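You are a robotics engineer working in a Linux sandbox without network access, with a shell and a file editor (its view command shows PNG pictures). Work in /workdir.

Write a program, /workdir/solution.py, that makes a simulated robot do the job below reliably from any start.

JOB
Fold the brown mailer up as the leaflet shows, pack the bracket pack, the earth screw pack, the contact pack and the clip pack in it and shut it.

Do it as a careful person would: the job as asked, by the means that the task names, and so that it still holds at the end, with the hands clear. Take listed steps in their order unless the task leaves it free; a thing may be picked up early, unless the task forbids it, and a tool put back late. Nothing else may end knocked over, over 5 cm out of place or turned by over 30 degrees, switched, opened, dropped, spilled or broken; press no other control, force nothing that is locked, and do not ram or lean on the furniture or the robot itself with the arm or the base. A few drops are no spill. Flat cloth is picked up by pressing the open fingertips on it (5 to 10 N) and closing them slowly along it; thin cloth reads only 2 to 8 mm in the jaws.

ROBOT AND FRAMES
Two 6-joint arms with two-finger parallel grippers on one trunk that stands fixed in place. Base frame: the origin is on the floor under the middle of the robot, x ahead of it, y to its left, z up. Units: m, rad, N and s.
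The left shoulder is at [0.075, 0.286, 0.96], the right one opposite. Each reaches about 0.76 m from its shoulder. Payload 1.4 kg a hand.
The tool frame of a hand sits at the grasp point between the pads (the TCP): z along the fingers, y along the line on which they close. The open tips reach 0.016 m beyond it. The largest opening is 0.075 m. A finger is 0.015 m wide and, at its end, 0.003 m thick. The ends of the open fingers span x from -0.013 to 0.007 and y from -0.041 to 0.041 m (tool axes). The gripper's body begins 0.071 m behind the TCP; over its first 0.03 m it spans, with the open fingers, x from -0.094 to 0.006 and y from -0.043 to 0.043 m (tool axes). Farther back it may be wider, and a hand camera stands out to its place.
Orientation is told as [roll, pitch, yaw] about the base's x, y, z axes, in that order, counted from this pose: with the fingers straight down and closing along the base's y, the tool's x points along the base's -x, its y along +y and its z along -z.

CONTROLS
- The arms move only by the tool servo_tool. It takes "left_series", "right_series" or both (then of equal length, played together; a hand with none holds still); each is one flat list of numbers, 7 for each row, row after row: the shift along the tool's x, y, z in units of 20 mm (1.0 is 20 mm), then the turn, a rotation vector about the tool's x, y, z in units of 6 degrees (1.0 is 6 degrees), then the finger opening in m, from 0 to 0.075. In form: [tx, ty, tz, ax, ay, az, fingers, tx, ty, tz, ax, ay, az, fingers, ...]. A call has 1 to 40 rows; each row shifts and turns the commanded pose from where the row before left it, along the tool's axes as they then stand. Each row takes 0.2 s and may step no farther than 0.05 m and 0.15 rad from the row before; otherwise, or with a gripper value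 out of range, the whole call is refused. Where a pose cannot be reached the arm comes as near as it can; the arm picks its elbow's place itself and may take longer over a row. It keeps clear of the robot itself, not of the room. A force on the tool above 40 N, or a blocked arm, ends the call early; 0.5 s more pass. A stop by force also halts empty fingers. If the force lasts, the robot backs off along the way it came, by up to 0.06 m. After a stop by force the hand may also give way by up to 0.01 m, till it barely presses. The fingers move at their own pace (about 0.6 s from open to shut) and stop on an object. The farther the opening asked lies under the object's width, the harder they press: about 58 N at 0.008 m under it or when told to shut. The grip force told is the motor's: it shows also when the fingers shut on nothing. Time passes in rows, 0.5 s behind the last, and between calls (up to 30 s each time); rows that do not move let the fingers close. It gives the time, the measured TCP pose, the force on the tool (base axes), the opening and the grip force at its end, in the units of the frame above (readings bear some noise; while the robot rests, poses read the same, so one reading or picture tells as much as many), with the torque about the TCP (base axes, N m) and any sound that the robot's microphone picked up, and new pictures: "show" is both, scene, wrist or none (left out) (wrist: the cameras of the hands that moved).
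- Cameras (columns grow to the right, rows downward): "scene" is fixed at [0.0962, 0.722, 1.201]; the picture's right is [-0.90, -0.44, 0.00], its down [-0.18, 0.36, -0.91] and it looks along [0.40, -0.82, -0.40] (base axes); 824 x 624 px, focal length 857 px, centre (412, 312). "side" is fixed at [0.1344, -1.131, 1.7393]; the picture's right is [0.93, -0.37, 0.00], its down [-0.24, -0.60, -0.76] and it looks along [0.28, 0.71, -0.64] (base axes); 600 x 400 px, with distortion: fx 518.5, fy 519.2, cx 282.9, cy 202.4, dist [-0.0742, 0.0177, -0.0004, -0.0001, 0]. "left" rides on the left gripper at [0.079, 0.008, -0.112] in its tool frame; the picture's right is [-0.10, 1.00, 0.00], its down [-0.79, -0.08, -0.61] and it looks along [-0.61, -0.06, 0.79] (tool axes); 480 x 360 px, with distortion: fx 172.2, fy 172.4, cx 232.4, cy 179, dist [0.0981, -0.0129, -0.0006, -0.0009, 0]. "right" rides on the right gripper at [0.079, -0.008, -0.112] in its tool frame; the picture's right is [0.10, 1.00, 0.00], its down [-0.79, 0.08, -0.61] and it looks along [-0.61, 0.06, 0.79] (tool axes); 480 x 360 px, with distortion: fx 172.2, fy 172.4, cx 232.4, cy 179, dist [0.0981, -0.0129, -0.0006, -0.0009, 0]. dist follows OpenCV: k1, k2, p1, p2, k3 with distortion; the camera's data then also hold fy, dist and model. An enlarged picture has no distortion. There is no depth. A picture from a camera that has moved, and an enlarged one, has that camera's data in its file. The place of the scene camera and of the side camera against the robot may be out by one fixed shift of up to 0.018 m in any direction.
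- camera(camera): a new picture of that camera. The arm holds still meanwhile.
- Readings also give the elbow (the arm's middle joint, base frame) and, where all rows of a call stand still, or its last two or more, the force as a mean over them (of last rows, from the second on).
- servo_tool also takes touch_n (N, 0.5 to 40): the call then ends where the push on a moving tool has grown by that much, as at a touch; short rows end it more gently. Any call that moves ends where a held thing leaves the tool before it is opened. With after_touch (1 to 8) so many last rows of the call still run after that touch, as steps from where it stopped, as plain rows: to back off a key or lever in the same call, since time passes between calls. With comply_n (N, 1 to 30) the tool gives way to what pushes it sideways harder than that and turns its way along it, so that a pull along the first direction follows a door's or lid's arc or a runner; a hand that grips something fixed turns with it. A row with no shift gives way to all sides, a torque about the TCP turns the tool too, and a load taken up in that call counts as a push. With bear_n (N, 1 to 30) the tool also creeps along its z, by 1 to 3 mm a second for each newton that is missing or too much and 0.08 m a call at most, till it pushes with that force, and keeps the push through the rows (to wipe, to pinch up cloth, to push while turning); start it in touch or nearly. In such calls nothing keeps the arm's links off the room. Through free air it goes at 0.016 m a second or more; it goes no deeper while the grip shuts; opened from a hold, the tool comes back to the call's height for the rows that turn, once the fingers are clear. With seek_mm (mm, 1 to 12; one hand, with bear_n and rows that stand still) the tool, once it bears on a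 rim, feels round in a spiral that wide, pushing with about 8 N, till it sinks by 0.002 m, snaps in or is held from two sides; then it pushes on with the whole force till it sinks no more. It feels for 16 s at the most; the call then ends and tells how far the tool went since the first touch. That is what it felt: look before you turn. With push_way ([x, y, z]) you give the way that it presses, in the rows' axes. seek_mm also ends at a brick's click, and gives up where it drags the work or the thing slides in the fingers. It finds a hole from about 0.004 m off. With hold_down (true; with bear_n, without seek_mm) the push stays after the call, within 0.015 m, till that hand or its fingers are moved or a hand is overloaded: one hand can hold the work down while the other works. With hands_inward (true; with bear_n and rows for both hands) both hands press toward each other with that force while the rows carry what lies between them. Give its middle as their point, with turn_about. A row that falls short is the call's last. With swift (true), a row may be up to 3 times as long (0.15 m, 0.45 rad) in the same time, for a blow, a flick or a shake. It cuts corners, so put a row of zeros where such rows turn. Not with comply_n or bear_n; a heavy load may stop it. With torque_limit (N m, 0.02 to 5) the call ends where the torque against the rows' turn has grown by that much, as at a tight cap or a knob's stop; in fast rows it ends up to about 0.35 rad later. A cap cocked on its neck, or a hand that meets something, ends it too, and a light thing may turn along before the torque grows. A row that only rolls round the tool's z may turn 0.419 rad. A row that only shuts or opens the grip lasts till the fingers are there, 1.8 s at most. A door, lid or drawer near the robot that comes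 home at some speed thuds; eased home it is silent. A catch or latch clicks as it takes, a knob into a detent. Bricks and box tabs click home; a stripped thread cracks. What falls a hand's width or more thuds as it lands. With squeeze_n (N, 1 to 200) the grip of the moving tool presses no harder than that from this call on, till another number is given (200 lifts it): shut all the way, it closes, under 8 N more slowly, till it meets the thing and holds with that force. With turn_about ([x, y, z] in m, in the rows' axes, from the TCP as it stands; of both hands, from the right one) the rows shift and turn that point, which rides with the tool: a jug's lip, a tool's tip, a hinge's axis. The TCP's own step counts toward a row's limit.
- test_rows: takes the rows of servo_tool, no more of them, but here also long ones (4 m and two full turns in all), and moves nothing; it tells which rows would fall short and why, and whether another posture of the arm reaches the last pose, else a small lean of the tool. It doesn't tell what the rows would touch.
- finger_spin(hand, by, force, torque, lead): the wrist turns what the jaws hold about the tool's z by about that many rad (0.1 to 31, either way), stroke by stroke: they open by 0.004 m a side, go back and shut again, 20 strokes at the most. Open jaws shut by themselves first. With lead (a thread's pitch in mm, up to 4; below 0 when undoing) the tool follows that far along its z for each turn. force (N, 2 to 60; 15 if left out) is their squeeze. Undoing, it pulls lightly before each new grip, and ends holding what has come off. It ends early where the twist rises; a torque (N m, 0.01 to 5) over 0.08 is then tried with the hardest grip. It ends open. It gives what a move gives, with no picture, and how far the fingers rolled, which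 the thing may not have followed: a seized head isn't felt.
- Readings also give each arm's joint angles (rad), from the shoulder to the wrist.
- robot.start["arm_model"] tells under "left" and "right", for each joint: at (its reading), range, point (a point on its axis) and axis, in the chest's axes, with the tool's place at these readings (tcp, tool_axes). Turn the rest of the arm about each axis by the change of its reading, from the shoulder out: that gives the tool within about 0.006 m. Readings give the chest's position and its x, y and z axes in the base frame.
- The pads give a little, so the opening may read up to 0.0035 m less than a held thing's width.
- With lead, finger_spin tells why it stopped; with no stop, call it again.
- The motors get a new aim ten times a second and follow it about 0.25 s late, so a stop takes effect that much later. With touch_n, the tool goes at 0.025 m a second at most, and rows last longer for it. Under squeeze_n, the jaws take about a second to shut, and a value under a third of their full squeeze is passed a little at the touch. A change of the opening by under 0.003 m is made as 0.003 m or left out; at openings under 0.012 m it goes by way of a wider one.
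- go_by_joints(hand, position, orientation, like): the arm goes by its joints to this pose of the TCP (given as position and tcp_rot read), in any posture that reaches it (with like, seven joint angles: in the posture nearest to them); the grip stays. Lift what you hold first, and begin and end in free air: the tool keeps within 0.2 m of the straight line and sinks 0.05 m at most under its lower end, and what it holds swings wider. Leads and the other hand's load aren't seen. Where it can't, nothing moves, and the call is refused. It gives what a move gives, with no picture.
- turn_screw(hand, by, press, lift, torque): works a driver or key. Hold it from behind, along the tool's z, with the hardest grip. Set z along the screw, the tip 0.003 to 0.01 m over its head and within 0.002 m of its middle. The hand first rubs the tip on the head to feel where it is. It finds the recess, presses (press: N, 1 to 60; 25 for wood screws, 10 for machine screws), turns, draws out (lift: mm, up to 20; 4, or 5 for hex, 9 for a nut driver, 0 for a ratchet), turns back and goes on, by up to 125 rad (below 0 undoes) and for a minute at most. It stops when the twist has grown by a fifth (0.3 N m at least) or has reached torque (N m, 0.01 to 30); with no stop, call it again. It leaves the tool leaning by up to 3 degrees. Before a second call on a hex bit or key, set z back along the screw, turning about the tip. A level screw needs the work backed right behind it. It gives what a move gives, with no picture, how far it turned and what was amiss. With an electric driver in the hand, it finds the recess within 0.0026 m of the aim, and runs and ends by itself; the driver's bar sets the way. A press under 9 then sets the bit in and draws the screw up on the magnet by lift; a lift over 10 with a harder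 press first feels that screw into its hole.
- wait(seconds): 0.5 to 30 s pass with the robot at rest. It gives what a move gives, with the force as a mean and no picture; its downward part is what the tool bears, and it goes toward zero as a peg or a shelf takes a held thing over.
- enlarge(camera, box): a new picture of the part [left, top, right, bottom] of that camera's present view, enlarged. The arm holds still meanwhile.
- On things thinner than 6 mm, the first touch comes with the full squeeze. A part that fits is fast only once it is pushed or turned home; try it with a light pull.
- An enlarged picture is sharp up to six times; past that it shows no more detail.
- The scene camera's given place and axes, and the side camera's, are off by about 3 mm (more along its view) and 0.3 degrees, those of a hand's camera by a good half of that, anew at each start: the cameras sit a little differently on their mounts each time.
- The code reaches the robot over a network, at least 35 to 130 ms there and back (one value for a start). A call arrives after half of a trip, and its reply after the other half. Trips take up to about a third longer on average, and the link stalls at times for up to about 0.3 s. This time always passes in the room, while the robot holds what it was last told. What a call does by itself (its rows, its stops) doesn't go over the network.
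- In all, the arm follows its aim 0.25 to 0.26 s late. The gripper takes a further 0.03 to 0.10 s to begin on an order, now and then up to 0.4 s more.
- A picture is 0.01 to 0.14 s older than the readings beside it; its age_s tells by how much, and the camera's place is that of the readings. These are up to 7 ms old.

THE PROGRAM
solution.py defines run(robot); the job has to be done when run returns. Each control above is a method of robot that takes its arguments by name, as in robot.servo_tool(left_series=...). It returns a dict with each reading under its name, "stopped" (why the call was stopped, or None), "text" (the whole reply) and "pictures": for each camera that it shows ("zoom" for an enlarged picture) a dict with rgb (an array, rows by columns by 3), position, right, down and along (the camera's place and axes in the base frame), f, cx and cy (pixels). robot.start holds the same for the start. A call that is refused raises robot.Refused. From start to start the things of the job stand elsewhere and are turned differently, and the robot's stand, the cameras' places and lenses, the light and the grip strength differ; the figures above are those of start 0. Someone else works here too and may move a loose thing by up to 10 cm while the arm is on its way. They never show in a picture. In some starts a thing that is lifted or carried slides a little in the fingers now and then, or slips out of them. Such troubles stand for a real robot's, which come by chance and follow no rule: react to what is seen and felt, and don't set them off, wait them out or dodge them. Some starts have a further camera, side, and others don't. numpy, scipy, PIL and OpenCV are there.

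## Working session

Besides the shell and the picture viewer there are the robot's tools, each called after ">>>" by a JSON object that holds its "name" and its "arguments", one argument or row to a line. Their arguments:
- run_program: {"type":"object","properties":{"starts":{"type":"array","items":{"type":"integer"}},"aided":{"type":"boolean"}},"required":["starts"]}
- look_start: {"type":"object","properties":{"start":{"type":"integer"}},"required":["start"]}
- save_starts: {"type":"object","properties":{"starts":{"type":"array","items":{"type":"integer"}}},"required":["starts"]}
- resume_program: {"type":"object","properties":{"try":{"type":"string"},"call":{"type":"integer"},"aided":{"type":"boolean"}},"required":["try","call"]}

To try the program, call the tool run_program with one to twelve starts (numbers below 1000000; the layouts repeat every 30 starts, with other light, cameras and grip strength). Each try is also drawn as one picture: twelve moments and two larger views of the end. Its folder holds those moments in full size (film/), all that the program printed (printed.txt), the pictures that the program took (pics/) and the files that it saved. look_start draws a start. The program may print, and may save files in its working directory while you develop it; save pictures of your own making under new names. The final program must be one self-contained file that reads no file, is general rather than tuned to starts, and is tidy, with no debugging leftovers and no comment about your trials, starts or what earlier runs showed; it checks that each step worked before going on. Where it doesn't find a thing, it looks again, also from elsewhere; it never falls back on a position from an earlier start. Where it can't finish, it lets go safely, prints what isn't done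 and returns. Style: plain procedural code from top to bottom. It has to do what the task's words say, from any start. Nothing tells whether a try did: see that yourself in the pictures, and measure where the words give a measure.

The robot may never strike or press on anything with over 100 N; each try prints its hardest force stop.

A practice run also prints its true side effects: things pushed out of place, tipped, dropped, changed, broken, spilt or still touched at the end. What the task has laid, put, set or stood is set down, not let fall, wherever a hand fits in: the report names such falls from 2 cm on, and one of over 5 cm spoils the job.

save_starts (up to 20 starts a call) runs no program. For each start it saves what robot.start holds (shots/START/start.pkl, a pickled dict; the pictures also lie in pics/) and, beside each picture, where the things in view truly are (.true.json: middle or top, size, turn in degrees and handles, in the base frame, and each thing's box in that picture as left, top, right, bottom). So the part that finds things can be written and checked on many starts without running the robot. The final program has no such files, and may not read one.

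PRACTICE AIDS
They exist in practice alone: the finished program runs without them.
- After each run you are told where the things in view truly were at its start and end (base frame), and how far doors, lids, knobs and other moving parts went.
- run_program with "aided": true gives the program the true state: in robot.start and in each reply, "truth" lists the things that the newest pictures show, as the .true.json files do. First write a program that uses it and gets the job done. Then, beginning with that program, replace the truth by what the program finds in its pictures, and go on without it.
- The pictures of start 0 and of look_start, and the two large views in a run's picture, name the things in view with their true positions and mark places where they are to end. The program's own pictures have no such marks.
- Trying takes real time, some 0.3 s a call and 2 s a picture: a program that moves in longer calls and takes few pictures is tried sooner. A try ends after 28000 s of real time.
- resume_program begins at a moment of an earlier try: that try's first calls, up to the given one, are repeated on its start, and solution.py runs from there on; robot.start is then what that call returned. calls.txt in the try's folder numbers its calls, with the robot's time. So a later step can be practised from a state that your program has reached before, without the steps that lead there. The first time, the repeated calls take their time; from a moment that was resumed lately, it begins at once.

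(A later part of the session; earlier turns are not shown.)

>>> {"name": "run_program", "arguments": {
  "starts": [151,155,158,160,162,164,165,166,167,168,169,171]
}}

```text
start 151: the program ran to its end; ended at 1050 s after 606 calls; force stops 0; side effects: none; picture: runs/066_start151/film.png
truly, at the start (base frame, m): brown mailer middle [0.43, -0.133, 0.741], turned -86.0 degrees; bracket pack middle [0.555, 0.217, 0.752], turned 19.0 degrees; brown mailer inside top [0.434, -0.133, 0.743], turned -86.0 degrees; earth screw pack middle [0.413, 0.189, 0.749], turned -63.0 degrees; contact pack middle [0.507, -0.487, 0.75], turned -32.0 degrees; clip pack middle [0.376, -0.421, 0.749], turned -112.0 degrees; brown mailer right front ear middle [0.347, -0.266, 0.741], turned to -0.0 degrees (shut 90.0, open 0.0); brown mailer right outer wall middle [0.439, -0.268, 0.741], turned to 0.0 degrees (shut 90.0, open 0.0); brown mailer right wall top middle [0.441, -0.302, 0.741], turned to 0.0 degrees (shut 90.0, open 0.0); brown mailer left front ear middle [0.331, -0.012, 0.741], turned to -0.0 degrees (shut 90.0, open 0.0); brown mailer right inner wall middle [0.443, -0.337, 0.741], turned to 0.0 degrees (shut 90.0, open 0.0); brown mailer front wall middle [0.338, -0.139, 0.741], turned to 0.0 degrees (shut 90.0, open 0.0); brown mailer right back ear middle [0.53, -0.254, 0.741], turned to 0.0 degrees (shut 90.0, open 0.0); brown mailer left wall top middle [0.42, 0.037, 0.741], turned to 0.0 degrees (shut 90.0, open 0.0); brown mailer left inner wall middle [0.418, 0.071, 0.741], turned to 0.0 degrees (shut 90.0, open 0.0); brown mailer left outer wall middle [0.422, 0.002, 0.741], turned to 0.0 degrees (shut 90.0, open 0.0)
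truly, at the end (base frame, m): brown mailer middle [0.409, -0.045, 0.741], turned -90.0 degrees; bracket pack middle [0.447, -0.044, 0.755], turned -90.0 degrees; brown mailer inside top [0.413, -0.045, 0.743], turned -90.0 degrees; earth screw pack middle [0.398, 0.008, 0.752], turned 0.0 degrees; contact pack middle [0.39, -0.045, 0.753], turned 0.0 degrees; clip pack middle [0.396, -0.093, 0.752], turned -179.0 degrees; brown mailer right wall top middle [0.409, -0.145, 0.805], turned to 88.2 degrees (shut 90.0, open 0.0); brown mailer right front ear middle [0.375, -0.145, 0.772], turned to 89.5 degrees (shut 90.0, open 0.0); brown mailer right outer wall middle [0.409, -0.148, 0.773], turned to 89.6 degrees (shut 90.0, open 0.0); brown mailer right inner wall middle [0.409, -0.141, 0.774], turned to 91.1 degrees (shut 90.0, open 0.0); brown mailer right lid wing middle [0.409, -0.136, 0.779], turned to 92.3 degrees (shut 90.0, open 0.0); brown mailer right back ear middle [0.443, -0.145, 0.771], turned to 89.6 degrees (shut 90.0, open 0.0); brown mailer left wall top middle [0.408, 0.055, 0.805], turned to 83.4 degrees (shut 90.0, open 0.0); brown mailer left front ear middle [0.374, 0.055, 0.772], turned to 89.5 degrees (shut 90.0, open 0.0); brown mailer left outer wall middle [0.408, 0.059, 0.773], turned to 89.6 degrees (shut 90.0, open 0.0); brown mailer left inner wall middle [0.408, 0.052, 0.774], turned to 95.9 degrees (shut 90.0, open 0.0)
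truly, parts that move: brown mailer right front ear turns from 90 (shut) to 0 (open) degrees: -0 at the start, -3.5 to 148.7 on the way, 89.5 at the end; brown mailer right outer wall turns from 90 (shut) to 0 (open) degrees: 0 at the start, 0 to 90.4 on the way, 89.6 at the end; brown mailer right wall top turns from 90 (shut) to 0 (open) degrees: 0 at the start, -0.5 to 98.9 on the way, 88.2 at the end; brown mailer left front ear turns from 90 (shut) to 0 (open) degrees: -0 at the start, -3.5 to 147.4 on the way, 89.5 at the end; brown mailer right inner wall turns from 90 (shut) to 0 (open) degrees: 0 at the start, 0 to 101.9 on the way, 91.1 at the end; brown mailer front wall turns from 90 (shut) to 0 (open) degrees: 0 at the start, 0 to 136.3 on the way, 89.2 at the end; brown mailer right back ear turns from 90 (shut) to 0 (open) degrees: 0 at the start, -20.4 to 149.4 on the way, 89.6 at the end; brown mailer left wall top turns from 90 (shut) to 0 (open) degrees: 0 at the start, -0.3 to 98.6 on the way, 83.4 at the end
The mailer is folded, packed and shut.

start 155: the program ran to its end; ended at 1030 s after 578 calls; force stops 0; side effects: none; picture: runs/066_start155/film.png
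truly, at the start (base frame, m): brown mailer middle [0.41, -0.035, 0.741], turned -71.0 degrees; bracket pack middle [0.331, 0.386, 0.752], turned 161.0 degrees; brown mailer inside top [0.414, -0.033, 0.743], turned -71.0 degrees; earth screw pack middle [0.481, 0.291, 0.749], turned 29.0 degrees; contact pack middle [0.398, -0.304, 0.75], turned -165.0 degrees; clip pack middle [0.512, -0.401, 0.749], turned -177.0 degrees; brown mailer right front ear middle [0.365, -0.185, 0.741], turned to -0.0 degrees (shut 90.0, open 0.0); brown mailer left wall top middle [0.354, 0.126, 0.741], turned to 0.0 degrees (shut 90.0, open 0.0); brown mailer left outer wall middle [0.366, 0.093, 0.741], turned to 0.0 degrees (shut 90.0, open 0.0); brown mailer left inner wall middle [0.343, 0.158, 0.741], turned to 0.0 degrees (shut 90.0, open 0.0); brown mailer left front ear middle [0.282, 0.056, 0.741], turned to -0.0 degrees (shut 90.0, open 0.0); brown mailer right outer wall middle [0.454, -0.162, 0.741], turned to 0.0 degrees (shut 90.0, open 0.0); brown mailer right wall top middle [0.465, -0.195, 0.741], turned to 0.0 degrees (shut 90.0, open 0.0); brown mailer front wall middle [0.322, -0.065, 0.741], turned to 0.0 degrees (shut 90.0, open 0.0); brown mailer right inner wall middle [0.476, -0.228, 0.741], turned to 0.0 degrees (shut 90.0, open 0.0); brown mailer left back ear middle [0.455, 0.116, 0.741], turned to 0.0 degrees (shut 90.0, open 0.0)
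truly, at the end (base frame, m): brown mailer middle [0.436, -0.028, 0.741], turned -90.0 degrees; bracket pack middle [0.473, -0.028, 0.755], turned 90.0 degrees; brown mailer inside top [0.44, -0.028, 0.743], turned -90.0 degrees; earth screw pack middle [0.42, 0.023, 0.752], turned 0.0 degrees; contact pack middle [0.423, -0.029, 0.753], turned -180.0 degrees; clip pack middle [0.421, -0.076, 0.752], turned -179.0 degrees; brown mailer right wall top middle [0.436, -0.128, 0.804], turned to 92.7 degrees (shut 90.0, open 0.0); brown mailer right front ear middle [0.402, -0.128, 0.772], turned to 89.5 degrees (shut 90.0, open 0.0); brown mailer right outer wall middle [0.436, -0.131, 0.773], turned to 89.6 degrees (shut 90.0, open 0.0); brown mailer right inner wall middle [0.436, -0.124, 0.773], turned to 86.6 degrees (shut 90.0, open 0.0); brown mailer right lid wing middle [0.437, -0.118, 0.779], turned to 93.5 degrees (shut 90.0, open 0.0); brown mailer left wall top middle [0.436, 0.073, 0.805], turned to 83.9 degrees (shut 90.0, open 0.0); brown mailer right back ear middle [0.47, -0.128, 0.771], turned to 89.6 degrees (shut 90.0, open 0.0); brown mailer left front ear middle [0.402, 0.073, 0.772], turned to 89.5 degrees (shut 90.0, open 0.0); brown mailer left outer wall middle [0.436, 0.076, 0.773], turned to 89.6 degrees (shut 90.0, open 0.0); brown mailer left inner wall middle [0.436, 0.069, 0.774], turned to 95.4 degrees (shut 90.0, open 0.0)
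truly, parts that move: brown mailer right front ear turns from 90 (shut) to 0 (open) degrees: -0 at the start, -7.2 to 153 on the way, 89.5 at the end; brown mailer left wall top turns from 90 (shut) to 0 (open) degrees: 0 at the start, -0.3 to 98.5 on the way, 83.9 at the end; brown mailer left outer wall turns from 90 (shut) to 0 (open) degrees: 0 at the start, -0.6 to 90.5 on the way, 89.6 at the end; brown mailer left inner wall turns from 90 (shut) to 0 (open) degrees: 0 at the start, -0.2 to 112.6 on the way, 95.4 at the end; brown mailer left front ear turns from 90 (shut) to 0 (open) degrees: -0 at the start, -7.2 to 147.7 on the way, 89.5 at the end; brown mailer right outer wall turns from 90 (shut) to 0 (open) degrees: 0 at the start, 0 to 90.5 on the way, 89.6 at the end; brown mailer right wall top turns from 90 (shut) to 0 (open) degrees: 0 at the start, -0.5 to 99.5 on the way, 92.7 at the end; brown mailer front wall turns from 90 (shut) to 0 (open) degrees: 0 at the start, 0 to 138.3 on the way, 89.2 at the end
The mailer is folded, packed and shut.

start 158: the program ran to its end; ended at 1157 s after 613 calls; force stops 0; side effects: none; picture: runs/066_start158/film.png
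truly, at the start (base frame, m): brown mailer middle [0.391, -0.166, 0.741], turned -91.0 degrees; bracket pack middle [0.32, 0.204, 0.752], turned -96.0 degrees; brown mailer inside top [0.395, -0.166, 0.743], turned -91.0 degrees; earth screw pack middle [0.484, 0.085, 0.749], turned 92.0 degrees; contact pack middle [0.503, -0.395, 0.75], turned 109.0 degrees; clip pack middle [0.443, -0.52, 0.749], turned 19.0 degrees; brown mailer right inner wall middle [0.388, -0.37, 0.741], turned to 0.0 degrees (shut 90.0, open 0.0); brown mailer right wall top middle [0.389, -0.336, 0.741], turned to 0.0 degrees (shut 90.0, open 0.0); brown mailer left front ear middle [0.301, -0.038, 0.741], turned to -0.0 degrees (shut 90.0, open 0.0); brown mailer right outer wall middle [0.389, -0.301, 0.741], turned to 0.0 degrees (shut 90.0, open 0.0); brown mailer right front ear middle [0.298, -0.292, 0.741], turned to -0.0 degrees (shut 90.0, open 0.0); brown mailer left wall top middle [0.393, 0.004, 0.741], turned to 0.0 degrees (shut 90.0, open 0.0); brown mailer left inner wall middle [0.393, 0.038, 0.741], turned to 0.0 degrees (shut 90.0, open 0.0); brown mailer left outer wall middle [0.392, -0.031, 0.741], turned to 0.0 degrees (shut 90.0, open 0.0); brown mailer right back ear middle [0.481, -0.295, 0.741], turned to 0.0 degrees (shut 90.0, open 0.0); brown mailer front wall middle [0.298, -0.165, 0.741], turned to 0.0 degrees (shut 90.0, open 0.0)
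truly, at the end (base frame, m): brown mailer middle [0.427, -0.034, 0.741], turned -91.0 degrees; bracket pack middle [0.465, -0.034, 0.755], turned -90.0 degrees; brown mailer inside top [0.431, -0.034, 0.743], turned -91.0 degrees; earth screw pack middle [0.414, 0.014, 0.752], turned 176.0 degrees; contact pack middle [0.416, -0.038, 0.753], turned 179.0 degrees; clip pack middle [0.412, -0.086, 0.752], turned 0.0 degrees; brown mailer right wall top middle [0.425, -0.134, 0.805], turned to 87.5 degrees (shut 90.0, open 0.0); brown mailer right front ear middle [0.391, -0.134, 0.772], turned to 89.5 degrees (shut 90.0, open 0.0); brown mailer right outer wall middle [0.425, -0.138, 0.773], turned to 89.6 degrees (shut 90.0, open 0.0); brown mailer right inner wall middle [0.425, -0.131, 0.774], turned to 91.8 degrees (shut 90.0, open 0.0); brown mailer right lid wing middle [0.426, -0.124, 0.779], turned to 94.1 degrees (shut 90.0, open 0.0); brown mailer right back ear middle [0.459, -0.135, 0.771], turned to 89.6 degrees (shut 90.0, open 0.0); brown mailer left wall top middle [0.428, 0.066, 0.805], turned to 80.5 degrees (shut 90.0, open 0.0); brown mailer left front ear middle [0.394, 0.066, 0.772], turned to 89.5 degrees (shut 90.0, open 0.0); brown mailer left outer wall middle [0.428, 0.069, 0.773], turned to 89.6 degrees (shut 90.0, open 0.0); brown mailer left inner wall middle [0.428, 0.062, 0.775], turned to 98.8 degrees (shut 90.0, open 0.0)
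truly, parts that move: brown mailer right inner wall turns from 90 (shut) to 0 (open) degrees: 0 at the start, 0 to 114.1 on the way, 91.8 at the end; brown mailer right wall top turns from 90 (shut) to 0 (open) degrees: 0 at the start, -0.5 to 99.5 on the way, 87.5 at the end; brown mailer left front ear turns from 90 (shut) to 0 (open) degrees: -0 at the start, -2.3 to 154 on the way, 89.5 at the end; brown mailer right outer wall turns from 90 (shut) to 0 (open) degrees: 0 at the start, 0 to 90.5 on the way, 89.6 at the end; brown mailer right front ear turns from 90 (shut) to 0 (open) degrees: -0 at the start, -2.3 to 148.1 on the way, 89.5 at the end; brown mailer left wall top turns from 90 (shut) to 0 (open) degrees: 0 at the start, -0.3 to 98.9 on the way, 80.5 at the end; brown mailer left inner wall turns from 90 (shut) to 0 (open) degrees: 0 at the start, -0.3 to 112.9 on the way, 98.8 at the end; brown mailer left outer wall turns from 90 (shut) to 0 (open) degrees: 0 at the start, 0 to 90.4 on the way, 89.6 at the end
The mailer is folded, packed and shut.

start 160: the program ran to its end; ended at 1094 s after 596 calls; force stops 0; side effects: none; picture: runs/066_start160/film.png
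truly, at the start (base frame, m): brown mailer middle [0.443, -0.065, 0.741], turned -78.0 degrees; bracket pack middle [0.442, 0.387, 0.752], turned -42.0 degrees; brown mailer inside top [0.447, -0.065, 0.743], turned -78.0 degrees; earth screw pack middle [0.484, 0.269, 0.749], turned 12.0 degrees; contact pack middle [0.462, -0.489, 0.75], turned 148.0 degrees; clip pack middle [0.547, -0.394, 0.749], turned 85.0 degrees; brown mailer front wall middle [0.352, -0.084, 0.741], turned to 0.0 degrees (shut 90.0, open 0.0); brown mailer right front ear middle [0.379, -0.209, 0.741], turned to -0.0 degrees (shut 90.0, open 0.0); brown mailer right outer wall middle [0.47, -0.198, 0.741], turned to 0.0 degrees (shut 90.0, open 0.0); brown mailer left front ear middle [0.328, 0.041, 0.741], turned to -0.0 degrees (shut 90.0, open 0.0); brown mailer right wall top middle [0.477, -0.232, 0.741], turned to 0.0 degrees (shut 90.0, open 0.0); brown mailer right inner wall middle [0.484, -0.266, 0.741], turned to 0.0 degrees (shut 90.0, open 0.0); brown mailer left outer wall middle [0.416, 0.067, 0.741], turned to 0.0 degrees (shut 90.0, open 0.0); brown mailer back wall middle [0.534, -0.047, 0.741], turned to -0.0 degrees (shut 90.0, open 0.0); brown mailer right back ear middle [0.558, -0.172, 0.741], turned to 0.0 degrees (shut 90.0, open 0.0); brown mailer left wall top middle [0.409, 0.101, 0.741], turned to 0.0 degrees (shut 90.0, open 0.0)
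truly, at the end (base frame, m): brown mailer middle [0.425, -0.037, 0.741], turned -91.0 degrees; bracket pack middle [0.461, -0.038, 0.755], turned -91.0 degrees; brown mailer inside top [0.429, -0.037, 0.743], turned -91.0 degrees; contact pack middle [0.411, -0.039, 0.753], turned 179.0 degrees; clip pack middle [0.41, -0.087, 0.752], turned 179.0 degrees; brown mailer right wall top middle [0.424, -0.137, 0.804], turned to 92.9 degrees (shut 90.0, open 0.0); brown mailer right front ear middle [0.39, -0.136, 0.772], turned to 89.5 degrees (shut 90.0, open 0.0); brown mailer right outer wall middle [0.424, -0.14, 0.773], turned to 89.6 degrees (shut 90.0, open 0.0); brown mailer right inner wall middle [0.424, -0.133, 0.773], turned to 86.5 degrees (shut 90.0, open 0.0); brown mailer right lid wing middle [0.424, -0.127, 0.779], turned to 93.5 degrees (shut 90.0, open 0.0); brown mailer right back ear middle [0.457, -0.137, 0.771], turned to 89.6 degrees (shut 90.0, open 0.0); brown mailer left wall top middle [0.427, 0.063, 0.805], turned to 87.3 degrees (shut 90.0, open 0.0); brown mailer left front ear middle [0.392, 0.064, 0.772], turned to 89.5 degrees (shut 90.0, open 0.0); brown mailer left outer wall middle [0.427, 0.067, 0.773], turned to 89.6 degrees (shut 90.0, open 0.0); brown mailer left inner wall middle [0.427, 0.06, 0.774], turned to 92.1 degrees (shut 90.0, open 0.0); brown mailer left lid wing middle [0.427, 0.054, 0.779], turned to 92.7 degrees (shut 90.0, open 0.0)
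truly, parts that move: brown mailer front wall turns from 90 (shut) to 0 (open) degrees: 0 at the start, 0 to 133.5 on the way, 89.2 at the end; brown mailer right front ear turns from 90 (shut) to 0 (open) degrees: -0 at the start, -2.7 to 151.1 on the way, 89.5 at the end; brown mailer right outer wall turns from 90 (shut) to 0 (open) degrees: 0 at the start, 0 to 90.4 on the way, 89.6 at the end; brown mailer left front ear turns from 90 (shut) to 0 (open) degrees: -0 at the start, -2.7 to 149.1 on the way, 89.5 at the end; brown mailer right wall top turns from 90 (shut) to 0 (open) degrees: 0 at the start, -0.5 to 99 on the way, 92.9 at the end; brown mailer right inner wall turns from 90 (shut) to 0 (open) degrees: 0 at the start, 0 to 113.9 on the way, 86.5 at the end; brown mailer left outer wall turns from 90 (shut) to 0 (open) degrees: 0 at the start, -1.6 to 90.4 on the way, 89.6 at the end; brown mailer back wall turns from 90 (shut) to 0 (open) degrees: -0 at the start, -0.1 to 152.8 on the way, 91.1 at the end
The mailer is folded, packed and shut.

start 162: the program ran to its end; ended at 1062 s after 594 calls; force stops 0; side effects: none; picture: runs/066_start162/film.png
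truly, at the start (base frame, m): brown mailer middle [0.462, -0.042, 0.741], turned -111.0 degrees; bracket pack middle [0.473, 0.256, 0.752], turned 149.0 degrees; brown mailer inside top [0.466, -0.044, 0.743], turned -111.0 degrees; earth screw pack middle [0.337, 0.121, 0.749], turned 23.0 degrees; contact pack middle [0.392, -0.378, 0.75], turned -168.0 degrees; clip pack middle [0.475, -0.442, 0.749], turned 169.0 degrees; brown mailer right inner wall middle [0.388, -0.233, 0.741], turned to 0.0 degrees (shut 90.0, open 0.0); brown mailer right wall top middle [0.4, -0.201, 0.741], turned to 0.0 degrees (shut 90.0, open 0.0); brown mailer right outer wall middle [0.413, -0.168, 0.741], turned to 0.0 degrees (shut 90.0, open 0.0); brown mailer right front ear middle [0.33, -0.128, 0.741], turned to -0.0 degrees (shut 90.0, open 0.0); brown mailer right back ear middle [0.501, -0.194, 0.741], turned to 0.0 degrees (shut 90.0, open 0.0); brown mailer right lid wing middle [0.593, -0.217, 0.741], turned to 0.0 degrees (shut 90.0, open 0.0); brown mailer front wall middle [0.376, -0.009, 0.741], turned to 0.0 degrees (shut 90.0, open 0.0); brown mailer back wall middle [0.549, -0.076, 0.741], turned to -0.0 degrees (shut 90.0, open 0.0); brown mailer lid middle [0.634, -0.109, 0.741], turned to -0.0 degrees (shut 90.0, open 0.0); brown mailer tuck flap middle [0.716, -0.141, 0.741], turned to -0.0 degrees (shut 90.0, open 0.0)
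truly, at the end (base frame, m): brown mailer middle [0.422, -0.032, 0.741], turned -90.0 degrees; bracket pack middle [0.461, -0.035, 0.755], turned 91.0 degrees; brown mailer inside top [0.426, -0.032, 0.743], turned -90.0 degrees; earth screw pack middle [0.409, 0.019, 0.752], turned -1.0 degrees; contact pack middle [0.411, -0.035, 0.753], turned -179.0 degrees; clip pack middle [0.411, -0.082, 0.752], turned -178.0 degrees; brown mailer right wall top middle [0.423, -0.132, 0.805], turned to 90.3 degrees (shut 90.0, open 0.0); brown mailer right front ear middle [0.389, -0.132, 0.772], turned to 89.5 degrees (shut 90.0, open 0.0); brown mailer right outer wall middle [0.423, -0.136, 0.773], turned to 89.6 degrees (shut 90.0, open 0.0); brown mailer right inner wall middle [0.423, -0.128, 0.773], turned to 89.0 degrees (shut 90.0, open 0.0); brown mailer right lid wing middle [0.423, -0.123, 0.779], turned to 93.2 degrees (shut 90.0, open 0.0); brown mailer right back ear middle [0.457, -0.132, 0.771], turned to 89.6 degrees (shut 90.0, open 0.0); brown mailer left wall top middle [0.422, 0.068, 0.804], turned to 90.7 degrees (shut 90.0, open 0.0); brown mailer left front ear middle [0.387, 0.068, 0.772], turned to 89.5 degrees (shut 90.0, open 0.0); brown mailer left outer wall middle [0.422, 0.071, 0.773], turned to 89.6 degrees (shut 90.0, open 0.0); brown mailer left inner wall middle [0.422, 0.064, 0.773], turned to 88.7 degrees (shut 90.0, open 0.0)
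truly, parts that move: brown mailer right inner wall turns from 90 (shut) to 0 (open) degrees: 0 at the start, 0 to 112 on the way, 89 at the end; brown mailer right wall top turns from 90 (shut) to 0 (open) degrees: 0 at the start, -0.5 to 98.9 on the way, 90.3 at the end; brown mailer right outer wall turns from 90 (shut) to 0 (open) degrees: 0 at the start, 0 to 90.4 on the way, 89.6 at the end; brown mailer right front ear turns from 90 (shut) to 0 (open) degrees: -0 at the start, -4.8 to 146 on the way, 89.5 at the end; brown mailer right back ear turns from 90 (shut) to 0 (open) degrees: 0 at the start, -18.4 to 153.7 on the way, 89.6 at the end; brown mailer right lid wing turns from 90 (shut) to 0 (open) degrees: 0 at the start, -1.9 to 167 on the way, 93.2 at the end; brown mailer front wall turns from 90 (shut) to 0 (open) degrees: 0 at the start, 0 to 137.1 on the way, 89.3 at the end; brown mailer back wall turns from 90 (shut) to 0 (open) degrees: -0 at the start, -0 to 152 on the way, 91.1 at the end
The mailer is folded, packed and shut.

start 164: the program ran to its end; ended at 1045 s after 586 calls; force stops 0; side effects: none; picture: runs/066_start164/film.png
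truly, at the start (base frame, m): brown mailer middle [0.392, -0.064, 0.741], turned -77.0 degrees; bracket pack middle [0.277, 0.222, 0.752], turned 166.0 degrees; brown mailer inside top [0.396, -0.063, 0.743], turned -77.0 degrees; earth screw pack middle [0.511, 0.264, 0.749], turned -82.0 degrees; contact pack middle [0.262, -0.398, 0.75], turned 81.0 degrees; clip pack middle [0.494, -0.38, 0.749], turned -51.0 degrees; brown mailer right front ear middle [0.332, -0.209, 0.741], turned to -0.0 degrees (shut 90.0, open 0.0); brown mailer right outer wall middle [0.423, -0.196, 0.741], turned to 0.0 degrees (shut 90.0, open 0.0); brown mailer right wall top middle [0.431, -0.229, 0.741], turned to 0.0 degrees (shut 90.0, open 0.0); brown mailer right inner wall middle [0.439, -0.263, 0.741], turned to 0.0 degrees (shut 90.0, open 0.0); brown mailer front wall middle [0.302, -0.085, 0.741], turned to 0.0 degrees (shut 90.0, open 0.0); brown mailer left front ear middle [0.274, 0.039, 0.741], turned to -0.0 degrees (shut 90.0, open 0.0); brown mailer left wall top middle [0.353, 0.101, 0.741], turned to 0.0 degrees (shut 90.0, open 0.0); brown mailer left outer wall middle [0.361, 0.067, 0.741], turned to 0.0 degrees (shut 90.0, open 0.0); brown mailer left inner wall middle [0.345, 0.135, 0.741], turned to 0.0 degrees (shut 90.0, open 0.0); brown mailer right back ear middle [0.511, -0.167, 0.741], turned to 0.0 degrees (shut 90.0, open 0.0)
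truly, at the end (base frame, m): brown mailer middle [0.426, -0.035, 0.741], turned -90.0 degrees; bracket pack middle [0.464, -0.035, 0.755], turned 89.0 degrees; brown mailer inside top [0.43, -0.035, 0.743], turned -90.0 degrees; earth screw pack middle [0.416, 0.015, 0.752], turned 1.0 degrees; contact pack middle [0.415, -0.037, 0.753], turned -180.0 degrees; clip pack middle [0.417, -0.086, 0.752], turned 0.0 degrees; brown mailer right wall top middle [0.427, -0.135, 0.805], turned to 84.2 degrees (shut 90.0, open 0.0); brown mailer right front ear middle [0.392, -0.136, 0.772], turned to 89.5 degrees (shut 90.0, open 0.0); brown mailer right outer wall middle [0.427, -0.139, 0.773], turned to 89.6 degrees (shut 90.0, open 0.0); brown mailer right inner wall middle [0.427, -0.132, 0.774], turned to 95.1 degrees (shut 90.0, open 0.0); brown mailer right lid wing middle [0.427, -0.126, 0.779], turned to 92.8 degrees (shut 90.0, open 0.0); brown mailer right back ear middle [0.46, -0.135, 0.771], turned to 89.6 degrees (shut 90.0, open 0.0); brown mailer left wall top middle [0.426, 0.065, 0.805], turned to 79.4 degrees (shut 90.0, open 0.0); brown mailer left front ear middle [0.391, 0.065, 0.772], turned to 89.6 degrees (shut 90.0, open 0.0); leaflet middle [0.656, -0.421, 0.883], turned -91.0 degrees; brown mailer left outer wall middle [0.426, 0.068, 0.773], turned to 89.7 degrees (shut 90.0, open 0.0)
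truly, parts that move: brown mailer right front ear turns from 90 (shut) to 0 (open) degrees: -0 at the start, -5.4 to 150.5 on the way, 89.5 at the end; brown mailer right outer wall turns from 90 (shut) to 0 (open) degrees: 0 at the start, 0 to 90.4 on the way, 89.6 at the end; brown mailer right wall top turns from 90 (shut) to 0 (open) degrees: 0 at the start, -0.4 to 99.6 on the way, 84.2 at the end; brown mailer right inner wall turns from 90 (shut) to 0 (open) degrees: 0 at the start, 0 to 104.1 on the way, 95.1 at the end; brown mailer front wall turns from 90 (shut) to 0 (open) degrees: 0 at the start, 0 to 137.4 on the way, 89.2 at the end; brown mailer left front ear turns from 90 (shut) to 0 (open) degrees: -0 at the start, -5.4 to 152.1 on the way, 89.6 at the end; brown mailer left wall top turns from 90 (shut) to 0 (open) degrees: 0 at the start, -0.2 to 94.4 on the way, 79.4 at the end; brown mailer left outer wall turns from 90 (shut) to 0 (open) degrees: 0 at the start, -0.6 to 90.4 on the way, 89.7 at the end
The mailer is folded, packed and shut.

start 165: the program ran to its end; ended at 1193 s after 648 calls; force stops 0; side effects: none; picture: runs/066_start165/film.png
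truly, at the start (base frame, m): brown mailer middle [0.321, -0.01, 0.741], turned -97.0 degrees; bracket pack middle [0.215, 0.449, 0.752], turned -86.0 degrees; brown mailer inside top [0.325, -0.011, 0.743], turned -97.0 degrees; earth screw pack middle [0.39, 0.341, 0.749], turned 63.0 degrees; contact pack middle [0.346, -0.305, 0.75], turned -23.0 degrees; clip pack middle [0.22, -0.306, 0.749], turned 161.0 degrees; brown mailer left wall top middle [0.343, 0.158, 0.741], turned to 0.0 degrees (shut 90.0, open 0.0); brown mailer left inner wall middle [0.347, 0.192, 0.741], turned to 0.0 degrees (shut 90.0, open 0.0); brown mailer left outer wall middle [0.338, 0.123, 0.741], turned to 0.0 degrees (shut 90.0, open 0.0); brown mailer left back ear middle [0.428, 0.104, 0.741], turned to 0.0 degrees (shut 90.0, open 0.0); brown mailer left front ear middle [0.246, 0.128, 0.741], turned to -0.0 degrees (shut 90.0, open 0.0); brown mailer left lid wing middle [0.52, 0.08, 0.741], turned to 0.0 degrees (shut 90.0, open 0.0); brown mailer right front ear middle [0.214, -0.125, 0.741], turned to -0.0 degrees (shut 90.0, open 0.0); brown mailer front wall middle [0.229, 0.001, 0.741], turned to 0.0 degrees (shut 90.0, open 0.0); brown mailer right outer wall middle [0.304, -0.144, 0.741], turned to 0.0 degrees (shut 90.0, open 0.0); brown mailer back wall middle [0.413, -0.022, 0.741], turned to -0.0 degrees (shut 90.0, open 0.0)
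truly, at the end (base frame, m): brown mailer middle [0.422, -0.042, 0.741], turned -90.0 degrees; bracket pack middle [0.461, -0.043, 0.755], turned 90.0 degrees; brown mailer inside top [0.426, -0.042, 0.743], turned -90.0 degrees; earth screw pack middle [0.412, 0.009, 0.752], turned 0.0 degrees; contact pack middle [0.411, -0.042, 0.753], turned 2.0 degrees; clip pack middle [0.409, -0.092, 0.752], turned 0.0 degrees; brown mailer right wall top middle [0.423, -0.142, 0.805], turned to 82.0 degrees (shut 90.0, open 0.0); brown mailer right outer wall middle [0.423, -0.145, 0.773], turned to 89.6 degrees (shut 90.0, open 0.0); brown mailer right inner wall middle [0.423, -0.138, 0.774], turned to 97.3 degrees (shut 90.0, open 0.0); brown mailer right lid wing middle [0.423, -0.132, 0.779], turned to 93.9 degrees (shut 90.0, open 0.0); leaflet middle [0.612, -0.363, 0.883], turned -94.0 degrees; brown mailer right back ear middle [0.456, -0.141, 0.771], turned to 89.6 degrees (shut 90.0, open 0.0); brown mailer left wall top middle [0.421, 0.059, 0.805], turned to 81.7 degrees (shut 90.0, open 0.0); brown mailer left front ear middle [0.387, 0.058, 0.772], turned to 89.5 degrees (shut 90.0, open 0.0); brown mailer left outer wall middle [0.421, 0.062, 0.773], turned to 89.6 degrees (shut 90.0, open 0.0); brown mailer left inner wall middle [0.421, 0.055, 0.774], turned to 97.6 degrees (shut 90.0, open 0.0)
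truly, parts that move: brown mailer left wall top turns from 90 (shut) to 0 (open) degrees: 0 at the start, -0.3 to 98.1 on the way, 81.7 at the end; brown mailer left inner wall turns from 90 (shut) to 0 (open) degrees: 0 at the start, -0.3 to 114.4 on the way, 97.6 at the end; brown mailer left outer wall turns from 90 (shut) to 0 (open) degrees: 0 at the start, 0 to 90.4 on the way, 89.6 at the end; brown mailer left back ear turns from 90 (shut) to 0 (open) degrees: 0 at the start, -43.6 to 147.4 on the way, 89.6 at the end; brown mailer left front ear turns from 90 (shut) to 0 (open) degrees: -0 at the start, -7.4 to 144 on the way, 89.5 at the end; brown mailer left lid wing turns from 90 (shut) to 0 (open) degrees: 0 at the start, -2.1 to 164.4 on the way, 92.3 at the end; brown mailer right front ear turns from 90 (shut) to 0 (open) degrees: -0 at the start, -7.4 to 148.9 on the way, 89.5 at the end; brown mailer front wall turns from 90 (shut) to 0 (open) degrees: 0 at the start, 0 to 138.4 on the way, 89.2 at the end
The mailer is folded, packed and shut.

start 166: the program ran to its end; ended at 482 s after 265 calls; force stops 0; side effects: none; picture: runs/066_start166/film.png
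truly, at the start (base frame, m): brown mailer middle [0.348, -0.068, 0.741], turned -85.0 degrees; bracket pack middle [0.337, 0.306, 0.752], turned -11.0 degrees; brown mailer inside top [0.352, -0.068, 0.743], turned -85.0 degrees; earth screw pack middle [0.449, 0.192, 0.749], turned 153.0 degrees; contact pack middle [0.402, -0.473, 0.75], turned 7.0 degrees; clip pack middle [0.321, -0.402, 0.749], turned -31.0 degrees; brown mailer left outer wall middle [0.338, 0.067, 0.741], turned to 0.0 degrees (shut 90.0, open 0.0); brown mailer left wall top middle [0.335, 0.101, 0.741], turned to 0.0 degrees (shut 90.0, open 0.0); brown mailer left inner wall middle [0.332, 0.136, 0.741], turned to 0.0 degrees (shut 90.0, open 0.0); brown mailer left front ear middle [0.247, 0.052, 0.741], turned to -0.0 degrees (shut 90.0, open 0.0); brown mailer left back ear middle [0.43, 0.066, 0.741], turned to 0.0 degrees (shut 90.0, open 0.0); brown mailer front wall middle [0.256, -0.075, 0.741], turned to 0.0 degrees (shut 90.0, open 0.0); brown mailer right wall top middle [0.362, -0.237, 0.741], turned to 0.0 degrees (shut 90.0, open 0.0); brown mailer right outer wall middle [0.359, -0.202, 0.741], turned to 0.0 degrees (shut 90.0, open 0.0); brown mailer right inner wall middle [0.365, -0.271, 0.741], turned to 0.0 degrees (shut 90.0, open 0.0); brown mailer right front ear middle [0.267, -0.202, 0.741], turned to -0.0 degrees (shut 90.0, open 0.0)
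truly, at the end (base frame, m): brown mailer middle [0.342, -0.02, 0.742], turned -80.0 degrees; bracket pack middle [0.33, 0.34, 0.752], turned 1.0 degrees; brown mailer inside top [0.345, -0.02, 0.743], turned -80.0 degrees; earth screw pack middle [0.474, 0.341, 0.749], turned 180.0 degrees; contact pack middle [0.402, -0.473, 0.75], turned 7.0 degrees; clip pack middle [0.321, -0.402, 0.749], turned -31.0 degrees; brown mailer right inner wall middle [0.378, -0.221, 0.742], turned to 0.0 degrees (shut 90.0, open 0.0); brown mailer left inner wall middle [0.305, 0.181, 0.742], turned to 0.0 degrees (shut 90.0, open 0.0); brown mailer right front ear middle [0.28, -0.161, 0.76], turned to 0.0 degrees (shut 90.0, open 0.0); brown mailer right wall top middle [0.372, -0.187, 0.742], turned to -0.1 degrees (shut 90.0, open 0.0); brown mailer left wall top middle [0.311, 0.147, 0.742], turned to -0.0 degrees (shut 90.0, open 0.0); brown mailer right outer wall middle [0.366, -0.153, 0.742], turned to 0.4 degrees (shut 90.0, open 0.0); brown mailer left outer wall middle [0.317, 0.113, 0.742], turned to 0.2 degrees (shut 90.0, open 0.0); brown mailer left front ear middle [0.235, 0.09, 0.76], turned to 0.0 degrees (shut 90.0, open 0.0); brown mailer left back ear middle [0.409, 0.122, 0.742], turned to 0.1 degrees (shut 90.0, open 0.0); brown mailer right back ear middle [0.455, -0.129, 0.742], turned to 0.0 degrees (shut 90.0, open 0.0)
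truly, parts that move: brown mailer left outer wall turns from 90 (shut) to 0 (open) degrees: 0 at the start, 0 to 0.2 on the way, 0.2 at the end; brown mailer left wall top turns from 90 (shut) to 0 (open) degrees: 0 at the start, 0 to 0 on the way, -0 at the end; brown mailer left inner wall turns from 90 (shut) to 0 (open) degrees: 0 at the start, 0 to 0 on the way, 0 at the end; brown mailer left front ear turns from 90 (shut) to 0 (open) degrees: -0 at the start, -0 to -0 on the way, 0 at the end; brown mailer left back ear turns from 90 (shut) to 0 (open) degrees: 0 at the start, 0 to 0.1 on the way, 0.1 at the end; brown mailer front wall turns from 90 (shut) to 0 (open) degrees: 0 at the start, 0 to 70.7 on the way, 37.7 at the end; brown mailer right wall top turns from 90 (shut) to 0 (open) degrees: 0 at the start, -0.1 to 0 on the way, -0.1 at the end; brown mailer right outer wall turns from 90 (shut) to 0 (open) degrees: 0 at the start, 0 to 0.5 on the way, 0.4 at the end
Stopped: the front wall does not stay up. Not done: folding the front wall, folding the back wall, folding the right ears, folding the left ears, folding the left side, folding the right side, creasing the tuck flap, packing, folding the wings, shutting the lid

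start 167: the program ran to its end; ended at 1234 s after 681 calls; force stops 0; side effects: none; picture: runs/066_start167/film.png
truly, at the start (base frame, m): brown mailer middle [0.31, -0.073, 0.741], turned -98.0 degrees; bracket pack middle [0.301, 0.248, 0.752], turned -72.0 degrees; brown mailer inside top [0.314, -0.074, 0.743], turned -98.0 degrees; earth screw pack middle [0.464, 0.187, 0.749], turned 92.0 degrees; contact pack middle [0.316, -0.494, 0.75], turned -16.0 degrees; clip pack middle [0.356, -0.368, 0.749], turned 140.0 degrees; brown mailer right inner wall middle [0.281, -0.275, 0.741], turned to 0.0 degrees (shut 90.0, open 0.0); brown mailer right wall top middle [0.286, -0.241, 0.741], turned to 0.0 degrees (shut 90.0, open 0.0); brown mailer left front ear middle [0.237, 0.066, 0.741], turned to -0.0 degrees (shut 90.0, open 0.0); brown mailer right outer wall middle [0.291, -0.207, 0.741], turned to 0.0 degrees (shut 90.0, open 0.0); brown mailer left outer wall middle [0.329, 0.061, 0.741], turned to 0.0 degrees (shut 90.0, open 0.0); brown mailer left wall top middle [0.334, 0.095, 0.741], turned to 0.0 degrees (shut 90.0, open 0.0); brown mailer right back ear middle [0.383, -0.212, 0.741], turned to 0.0 degrees (shut 90.0, open 0.0); brown mailer left inner wall middle [0.338, 0.129, 0.741], turned to 0.0 degrees (shut 90.0, open 0.0); brown mailer right front ear middle [0.201, -0.186, 0.741], turned to -0.0 degrees (shut 90.0, open 0.0); brown mailer front wall middle [0.218, -0.06, 0.741], turned to 0.0 degrees (shut 90.0, open 0.0)
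truly, at the end (base frame, m): brown mailer middle [0.433, -0.044, 0.741], turned -91.0 degrees; bracket pack middle [0.468, -0.046, 0.755], turned -91.0 degrees; brown mailer inside top [0.437, -0.045, 0.743], turned -91.0 degrees; contact pack middle [0.418, -0.043, 0.753], turned 1.0 degrees; clip pack middle [0.416, -0.097, 0.752], turned 179.0 degrees; brown mailer right wall top middle [0.431, -0.145, 0.805], turned to 82.4 degrees (shut 90.0, open 0.0); brown mailer right front ear middle [0.397, -0.144, 0.772], turned to 89.5 degrees (shut 90.0, open 0.0); brown mailer right outer wall middle [0.431, -0.148, 0.773], turned to 89.6 degrees (shut 90.0, open 0.0); brown mailer right inner wall middle [0.431, -0.141, 0.774], turned to 96.9 degrees (shut 90.0, open 0.0); brown mailer right lid wing middle [0.431, -0.135, 0.779], turned to 94.5 degrees (shut 90.0, open 0.0); leaflet middle [0.599, -0.46, 0.883], turned -87.0 degrees; brown mailer right back ear middle [0.464, -0.145, 0.771], turned to 89.6 degrees (shut 90.0, open 0.0); brown mailer left wall top middle [0.435, 0.056, 0.805], turned to 80.9 degrees (shut 90.0, open 0.0); brown mailer left front ear middle [0.4, 0.056, 0.772], turned to 89.5 degrees (shut 90.0, open 0.0); brown mailer left outer wall middle [0.435, 0.059, 0.773], turned to 89.6 degrees (shut 90.0, open 0.0); brown mailer left inner wall middle [0.435, 0.052, 0.775], turned to 98.4 degrees (shut 90.0, open 0.0)
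truly, parts that move: brown mailer right inner wall turns from 90 (shut) to 0 (open) degrees: 0 at the start, 0 to 114.7 on the way, 96.9 at the end; brown mailer right wall top turns from 90 (shut) to 0 (open) degrees: 0 at the start, -0.4 to 99.7 on the way, 82.4 at the end; brown mailer left front ear turns from 90 (shut) to 0 (open) degrees: -0 at the start, -5.5 to 150.1 on the way, 89.5 at the end; brown mailer right outer wall turns from 90 (shut) to 0 (open) degrees: 0 at the start, 0 to 90.5 on the way, 89.6 at the end; brown mailer left outer wall turns from 90 (shut) to 0 (open) degrees: 0 at the start, -0.7 to 90.4 on the way, 89.6 at the end; brown mailer left wall top turns from 90 (shut) to 0 (open) degrees: 0 at the start, -0.3 to 98.8 on the way, 80.9 at the end; brown mailer right back ear turns from 90 (shut) to 0 (open) degrees: 0 at the start, -18.6 to 156.8 on the way, 89.6 at the end; brown mailer left inner wall turns from 90 (shut) to 0 (open) degrees: 0 at the start, -0.1 to 115.1 on the way, 98.4 at the end
The mailer is folded, packed and shut.

start 168: the program ran to its end; ended at 1119 s after 627 calls; force stops 0; side effects: none; picture: runs/066_start168/film.png
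truly, at the start (base frame, m): brown mailer middle [0.367, -0.018, 0.741], turned -76.0 degrees; bracket pack middle [0.449, 0.373, 0.752], turned -49.0 degrees; brown mailer inside top [0.371, -0.017, 0.743], turned -76.0 degrees; earth screw pack middle [0.463, 0.246, 0.749], turned 18.0 degrees; contact pack middle [0.53, -0.292, 0.75], turned -70.0 degrees; clip pack middle [0.399, -0.31, 0.749], turned -72.0 degrees; brown mailer left outer wall middle [0.334, 0.113, 0.741], turned to 0.0 degrees (shut 90.0, open 0.0); brown mailer left wall top middle [0.325, 0.147, 0.741], turned to 0.0 degrees (shut 90.0, open 0.0); brown mailer left inner wall middle [0.317, 0.18, 0.741], turned to 0.0 degrees (shut 90.0, open 0.0); brown mailer left front ear middle [0.246, 0.083, 0.741], turned to -0.0 degrees (shut 90.0, open 0.0); brown mailer left back ear middle [0.424, 0.128, 0.741], turned to 0.0 degrees (shut 90.0, open 0.0); brown mailer front wall middle [0.277, -0.041, 0.741], turned to 0.0 degrees (shut 90.0, open 0.0); brown mailer back wall middle [0.457, 0.005, 0.741], turned to -0.0 degrees (shut 90.0, open 0.0); brown mailer left lid wing middle [0.518, 0.14, 0.741], turned to 0.0 degrees (shut 90.0, open 0.0); brown mailer right front ear middle [0.309, -0.164, 0.741], turned to -0.0 degrees (shut 90.0, open 0.0); brown mailer lid middle [0.546, 0.027, 0.741], turned to -0.0 degrees (shut 90.0, open 0.0)
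truly, at the end (base frame, m): brown mailer middle [0.428, -0.034, 0.741], turned -88.0 degrees; bracket pack middle [0.466, -0.033, 0.755], turned -89.0 degrees; brown mailer inside top [0.432, -0.033, 0.743], turned -88.0 degrees; earth screw pack middle [0.416, 0.017, 0.752], turned 2.0 degrees; contact pack middle [0.417, -0.038, 0.753], turned 2.0 degrees; clip pack middle [0.417, -0.085, 0.752], turned 6.0 degrees; brown mailer right wall top middle [0.431, -0.134, 0.804], turned to 92.9 degrees (shut 90.0, open 0.0); brown mailer right front ear middle [0.396, -0.135, 0.772], turned to 89.5 degrees (shut 90.0, open 0.0); brown mailer right outer wall middle [0.431, -0.137, 0.773], turned to 89.6 degrees (shut 90.0, open 0.0); brown mailer right inner wall middle [0.431, -0.13, 0.773], turned to 86.5 degrees (shut 90.0, open 0.0); brown mailer right lid wing middle [0.431, -0.124, 0.779], turned to 93.6 degrees (shut 90.0, open 0.0); brown mailer right back ear middle [0.464, -0.133, 0.771], turned to 89.6 degrees (shut 90.0, open 0.0); brown mailer left wall top middle [0.425, 0.067, 0.805], turned to 84.2 degrees (shut 90.0, open 0.0); brown mailer left front ear middle [0.39, 0.065, 0.772], turned to 89.5 degrees (shut 90.0, open 0.0); brown mailer left outer wall middle [0.425, 0.07, 0.773], turned to 89.6 degrees (shut 90.0, open 0.0); brown mailer left inner wall middle [0.425, 0.063, 0.774], turned to 95.1 degrees (shut 90.0, open 0.0)
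truly, parts that move: brown mailer left outer wall turns from 90 (shut) to 0 (open) degrees: 0 at the start, 0 to 90.4 on the way, 89.6 at the end; brown mailer left wall top turns from 90 (shut) to 0 (open) degrees: 0 at the start, -0.3 to 93.6 on the way, 84.2 at the end; brown mailer left inner wall turns from 90 (shut) to 0 (open) degrees: 0 at the start, -0.4 to 113.4 on the way, 95.1 at the end; brown mailer left front ear turns from 90 (shut) to 0 (open) degrees: -0 at the start, -3.1 to 157.7 on the way, 89.5 at the end; brown mailer left back ear turns from 90 (shut) to 0 (open) degrees: 0 at the start, -52.3 to 140.7 on the way, 89.6 at the end; brown mailer front wall turns from 90 (shut) to 0 (open) degrees: 0 at the start, 0 to 136 on the way, 89.2 at the end; brown mailer back wall turns from 90 (shut) to 0 (open) degrees: -0 at the start, -0 to 154.8 on the way, 91.2 at the end; brown mailer left lid wing turns from 90 (shut) to 0 (open) degrees: 0 at the start, 0 to 164.6 on the way, 92 at the end
The mailer is folded, packed and shut.

start 169: the program ran to its end; ended at 1162 s after 641 calls; force stops 1, the hardest at 40 N; side effects: none; picture: runs/066_start169/film.png
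truly, at the start (base frame, m): brown mailer middle [0.388, -0.014, 0.741], turned -106.0 degrees; bracket pack middle [0.27, 0.39, 0.752], turned -45.0 degrees; brown mailer inside top [0.392, -0.015, 0.743], turned -106.0 degrees; earth screw pack middle [0.373, 0.34, 0.749], turned -141.0 degrees; contact pack middle [0.422, -0.344, 0.75], turned -147.0 degrees; clip pack middle [0.298, -0.371, 0.749], turned -154.0 degrees; brown mailer right wall top middle [0.341, -0.177, 0.741], turned to 0.0 degrees (shut 90.0, open 0.0); brown mailer right inner wall middle [0.332, -0.21, 0.741], turned to 0.0 degrees (shut 90.0, open 0.0); brown mailer left front ear middle [0.335, 0.134, 0.741], turned to -0.0 degrees (shut 90.0, open 0.0); brown mailer right outer wall middle [0.351, -0.144, 0.741], turned to 0.0 degrees (shut 90.0, open 0.0); brown mailer front wall middle [0.299, 0.012, 0.741], turned to 0.0 degrees (shut 90.0, open 0.0); brown mailer right back ear middle [0.441, -0.162, 0.741], turned to 0.0 degrees (shut 90.0, open 0.0); brown mailer left outer wall middle [0.425, 0.116, 0.741], turned to 0.0 degrees (shut 90.0, open 0.0); brown mailer right front ear middle [0.264, -0.111, 0.741], turned to -0.0 degrees (shut 90.0, open 0.0); brown mailer left wall top middle [0.434, 0.149, 0.741], turned to 0.0 degrees (shut 90.0, open 0.0); brown mailer left inner wall middle [0.444, 0.182, 0.741], turned to 0.0 degrees (shut 90.0, open 0.0)
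truly, at the end (base frame, m): brown mailer middle [0.418, -0.031, 0.741], turned -90.0 degrees; bracket pack middle [0.454, -0.033, 0.755], turned -90.0 degrees; brown mailer inside top [0.422, -0.031, 0.743], turned -90.0 degrees; earth screw pack middle [0.404, 0.017, 0.752], turned 179.0 degrees; contact pack middle [0.404, -0.032, 0.753], turned -178.0 degrees; clip pack middle [0.399, -0.082, 0.752], turned -179.0 degrees; brown mailer right wall top middle [0.418, -0.131, 0.804], turned to 91.4 degrees (shut 90.0, open 0.0); brown mailer right outer wall middle [0.418, -0.134, 0.773], turned to 89.6 degrees (shut 90.0, open 0.0); brown mailer right inner wall middle [0.418, -0.127, 0.773], turned to 87.9 degrees (shut 90.0, open 0.0); brown mailer right lid wing middle [0.418, -0.122, 0.779], turned to 93.1 degrees (shut 90.0, open 0.0); brown mailer right back ear middle [0.452, -0.131, 0.771], turned to 89.6 degrees (shut 90.0, open 0.0); brown mailer left wall top middle [0.418, 0.069, 0.805], turned to 81.4 degrees (shut 90.0, open 0.0); brown mailer left front ear middle [0.383, 0.069, 0.772], turned to 89.5 degrees (shut 90.0, open 0.0); brown mailer left outer wall middle [0.418, 0.073, 0.773], turned to 89.6 degrees (shut 90.0, open 0.0); brown mailer left inner wall middle [0.418, 0.065, 0.775], turned to 97.9 degrees (shut 90.0, open 0.0); brown mailer left lid wing middle [0.418, 0.059, 0.779], turned to 94.9 degrees (shut 90.0, open 0.0)
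truly, parts that move: brown mailer right wall top turns from 90 (shut) to 0 (open) degrees: 0 at the start, -0.4 to 99.6 on the way, 91.4 at the end; brown mailer right inner wall turns from 90 (shut) to 0 (open) degrees: 0 at the start, 0 to 109.4 on the way, 87.9 at the end; brown mailer left front ear turns from 90 (shut) to 0 (open) degrees: -0 at the start, -5.4 to 154.6 on the way, 89.5 at the end; brown mailer right outer wall turns from 90 (shut) to 0 (open) degrees: 0 at the start, 0 to 90.4 on the way, 89.6 at the end; brown mailer front wall turns from 90 (shut) to 0 (open) degrees: 0 at the start, 0 to 137.4 on the way, 89.2 at the end; brown mailer right back ear turns from 90 (shut) to 0 (open) degrees: 0 at the start, -21.5 to 152.3 on the way, 89.6 at the end; brown mailer left outer wall turns from 90 (shut) to 0 (open) degrees: 0 at the start, 0 to 90.4 on the way, 89.6 at the end; brown mailer right front ear turns from 90 (shut) to 0 (open) degrees: -0 at the start, -5.4 to 148.5 on the way, 89.5 at the end
The mailer is folded, packed and shut.

start 171: the program ran to its end; ended at 1142 s after 620 calls; force stops 0; side effects: none; picture: runs/066_start171/film.png
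truly, at the start (base frame, m): brown mailer middle [0.419, 0.014, 0.741], turned -87.0 degrees; bracket pack middle [0.417, 0.472, 0.752], turned 6.0 degrees; brown mailer inside top [0.423, 0.015, 0.743], turned -87.0 degrees; earth screw pack middle [0.489, 0.319, 0.749], turned 88.0 degrees; contact pack middle [0.318, -0.231, 0.75], turned 158.0 degrees; clip pack middle [0.319, -0.321, 0.749], turned -91.0 degrees; brown mailer left front ear middle [0.321, 0.137, 0.741], turned to -0.0 degrees (shut 90.0, open 0.0); brown mailer right front ear middle [0.334, -0.118, 0.741], turned to -0.0 degrees (shut 90.0, open 0.0); brown mailer front wall middle [0.326, 0.01, 0.741], turned to 0.0 degrees (shut 90.0, open 0.0); brown mailer left outer wall middle [0.412, 0.149, 0.741], turned to 0.0 degrees (shut 90.0, open 0.0); brown mailer left wall top middle [0.41, 0.184, 0.741], turned to 0.0 degrees (shut 90.0, open 0.0); brown mailer left inner wall middle [0.409, 0.218, 0.741], turned to 0.0 degrees (shut 90.0, open 0.0); brown mailer right outer wall middle [0.426, -0.12, 0.741], turned to 0.0 degrees (shut 90.0, open 0.0); brown mailer right wall top middle [0.428, -0.155, 0.741], turned to 0.0 degrees (shut 90.0, open 0.0); brown mailer right inner wall middle [0.429, -0.19, 0.741], turned to 0.0 degrees (shut 90.0, open 0.0); brown mailer left back ear middle [0.504, 0.146, 0.741], turned to 0.0 degrees (shut 90.0, open 0.0)
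truly, at the end (base frame, m): brown mailer middle [0.421, -0.029, 0.741], turned -90.0 degrees; bracket pack middle [0.46, -0.032, 0.755], turned -89.0 degrees; brown mailer inside top [0.425, -0.029, 0.743], turned -90.0 degrees; earth screw pack middle [0.41, 0.021, 0.752], turned 0.0 degrees; contact pack middle [0.407, -0.029, 0.753], turned -179.0 degrees; clip pack middle [0.406, -0.081, 0.752], turned 0.0 degrees; brown mailer right wall top middle [0.422, -0.129, 0.804], turned to 92.9 degrees (shut 90.0, open 0.0); brown mailer right front ear middle [0.387, -0.129, 0.772], turned to 89.5 degrees (shut 90.0, open 0.0); brown mailer right outer wall middle [0.422, -0.132, 0.773], turned to 89.6 degrees (shut 90.0, open 0.0); brown mailer right inner wall middle [0.422, -0.125, 0.773], turned to 86.5 degrees (shut 90.0, open 0.0); brown mailer right lid wing middle [0.422, -0.117, 0.779], turned to 99.5 degrees (shut 90.0, open 0.0); brown mailer right back ear middle [0.455, -0.129, 0.771], turned to 89.6 degrees (shut 90.0, open 0.0); brown mailer left wall top middle [0.42, 0.071, 0.805], turned to 90.0 degrees (shut 90.0, open 0.0); brown mailer left front ear middle [0.386, 0.071, 0.772], turned to 89.5 degrees (shut 90.0, open 0.0); brown mailer left outer wall middle [0.42, 0.075, 0.773], turned to 89.6 degrees (shut 90.0, open 0.0); brown mailer left inner wall middle [0.42, 0.068, 0.773], turned to 89.3 degrees (shut 90.0, open 0.0)
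truly, parts that move: brown mailer left front ear turns from 90 (shut) to 0 (open) degrees: -0 at the start, -0.6 to 150.8 on the way, 89.5 at the end; brown mailer right front ear turns from 90 (shut) to 0 (open) degrees: -0 at the start, -0.6 to 141.7 on the way, 89.5 at the end; brown mailer front wall turns from 90 (shut) to 0 (open) degrees: 0 at the start, 0 to 134.4 on the way, 89.2 at the end; brown mailer left outer wall turns from 90 (shut) to 0 (open) degrees: 0 at the start, -0.7 to 90.5 on the way, 89.6 at the end; brown mailer left wall top turns from 90 (shut) to 0 (open) degrees: 0 at the start, -0.3 to 99 on the way, 90 at the end; brown mailer left inner wall turns from 90 (shut) to 0 (open) degrees: 0 at the start, -0.2 to 112.7 on the way, 89.3 at the end; brown mailer right outer wall turns from 90 (shut) to 0 (open) degrees: 0 at the start, 0 to 90.4 on the way, 89.6 at the end; brown mailer right wall top turns from 90 (shut) to 0 (open) degrees: 0 at the start, -0.4 to 99.1 on the way, 92.9 at the end
The mailer is folded, packed and shut.
```

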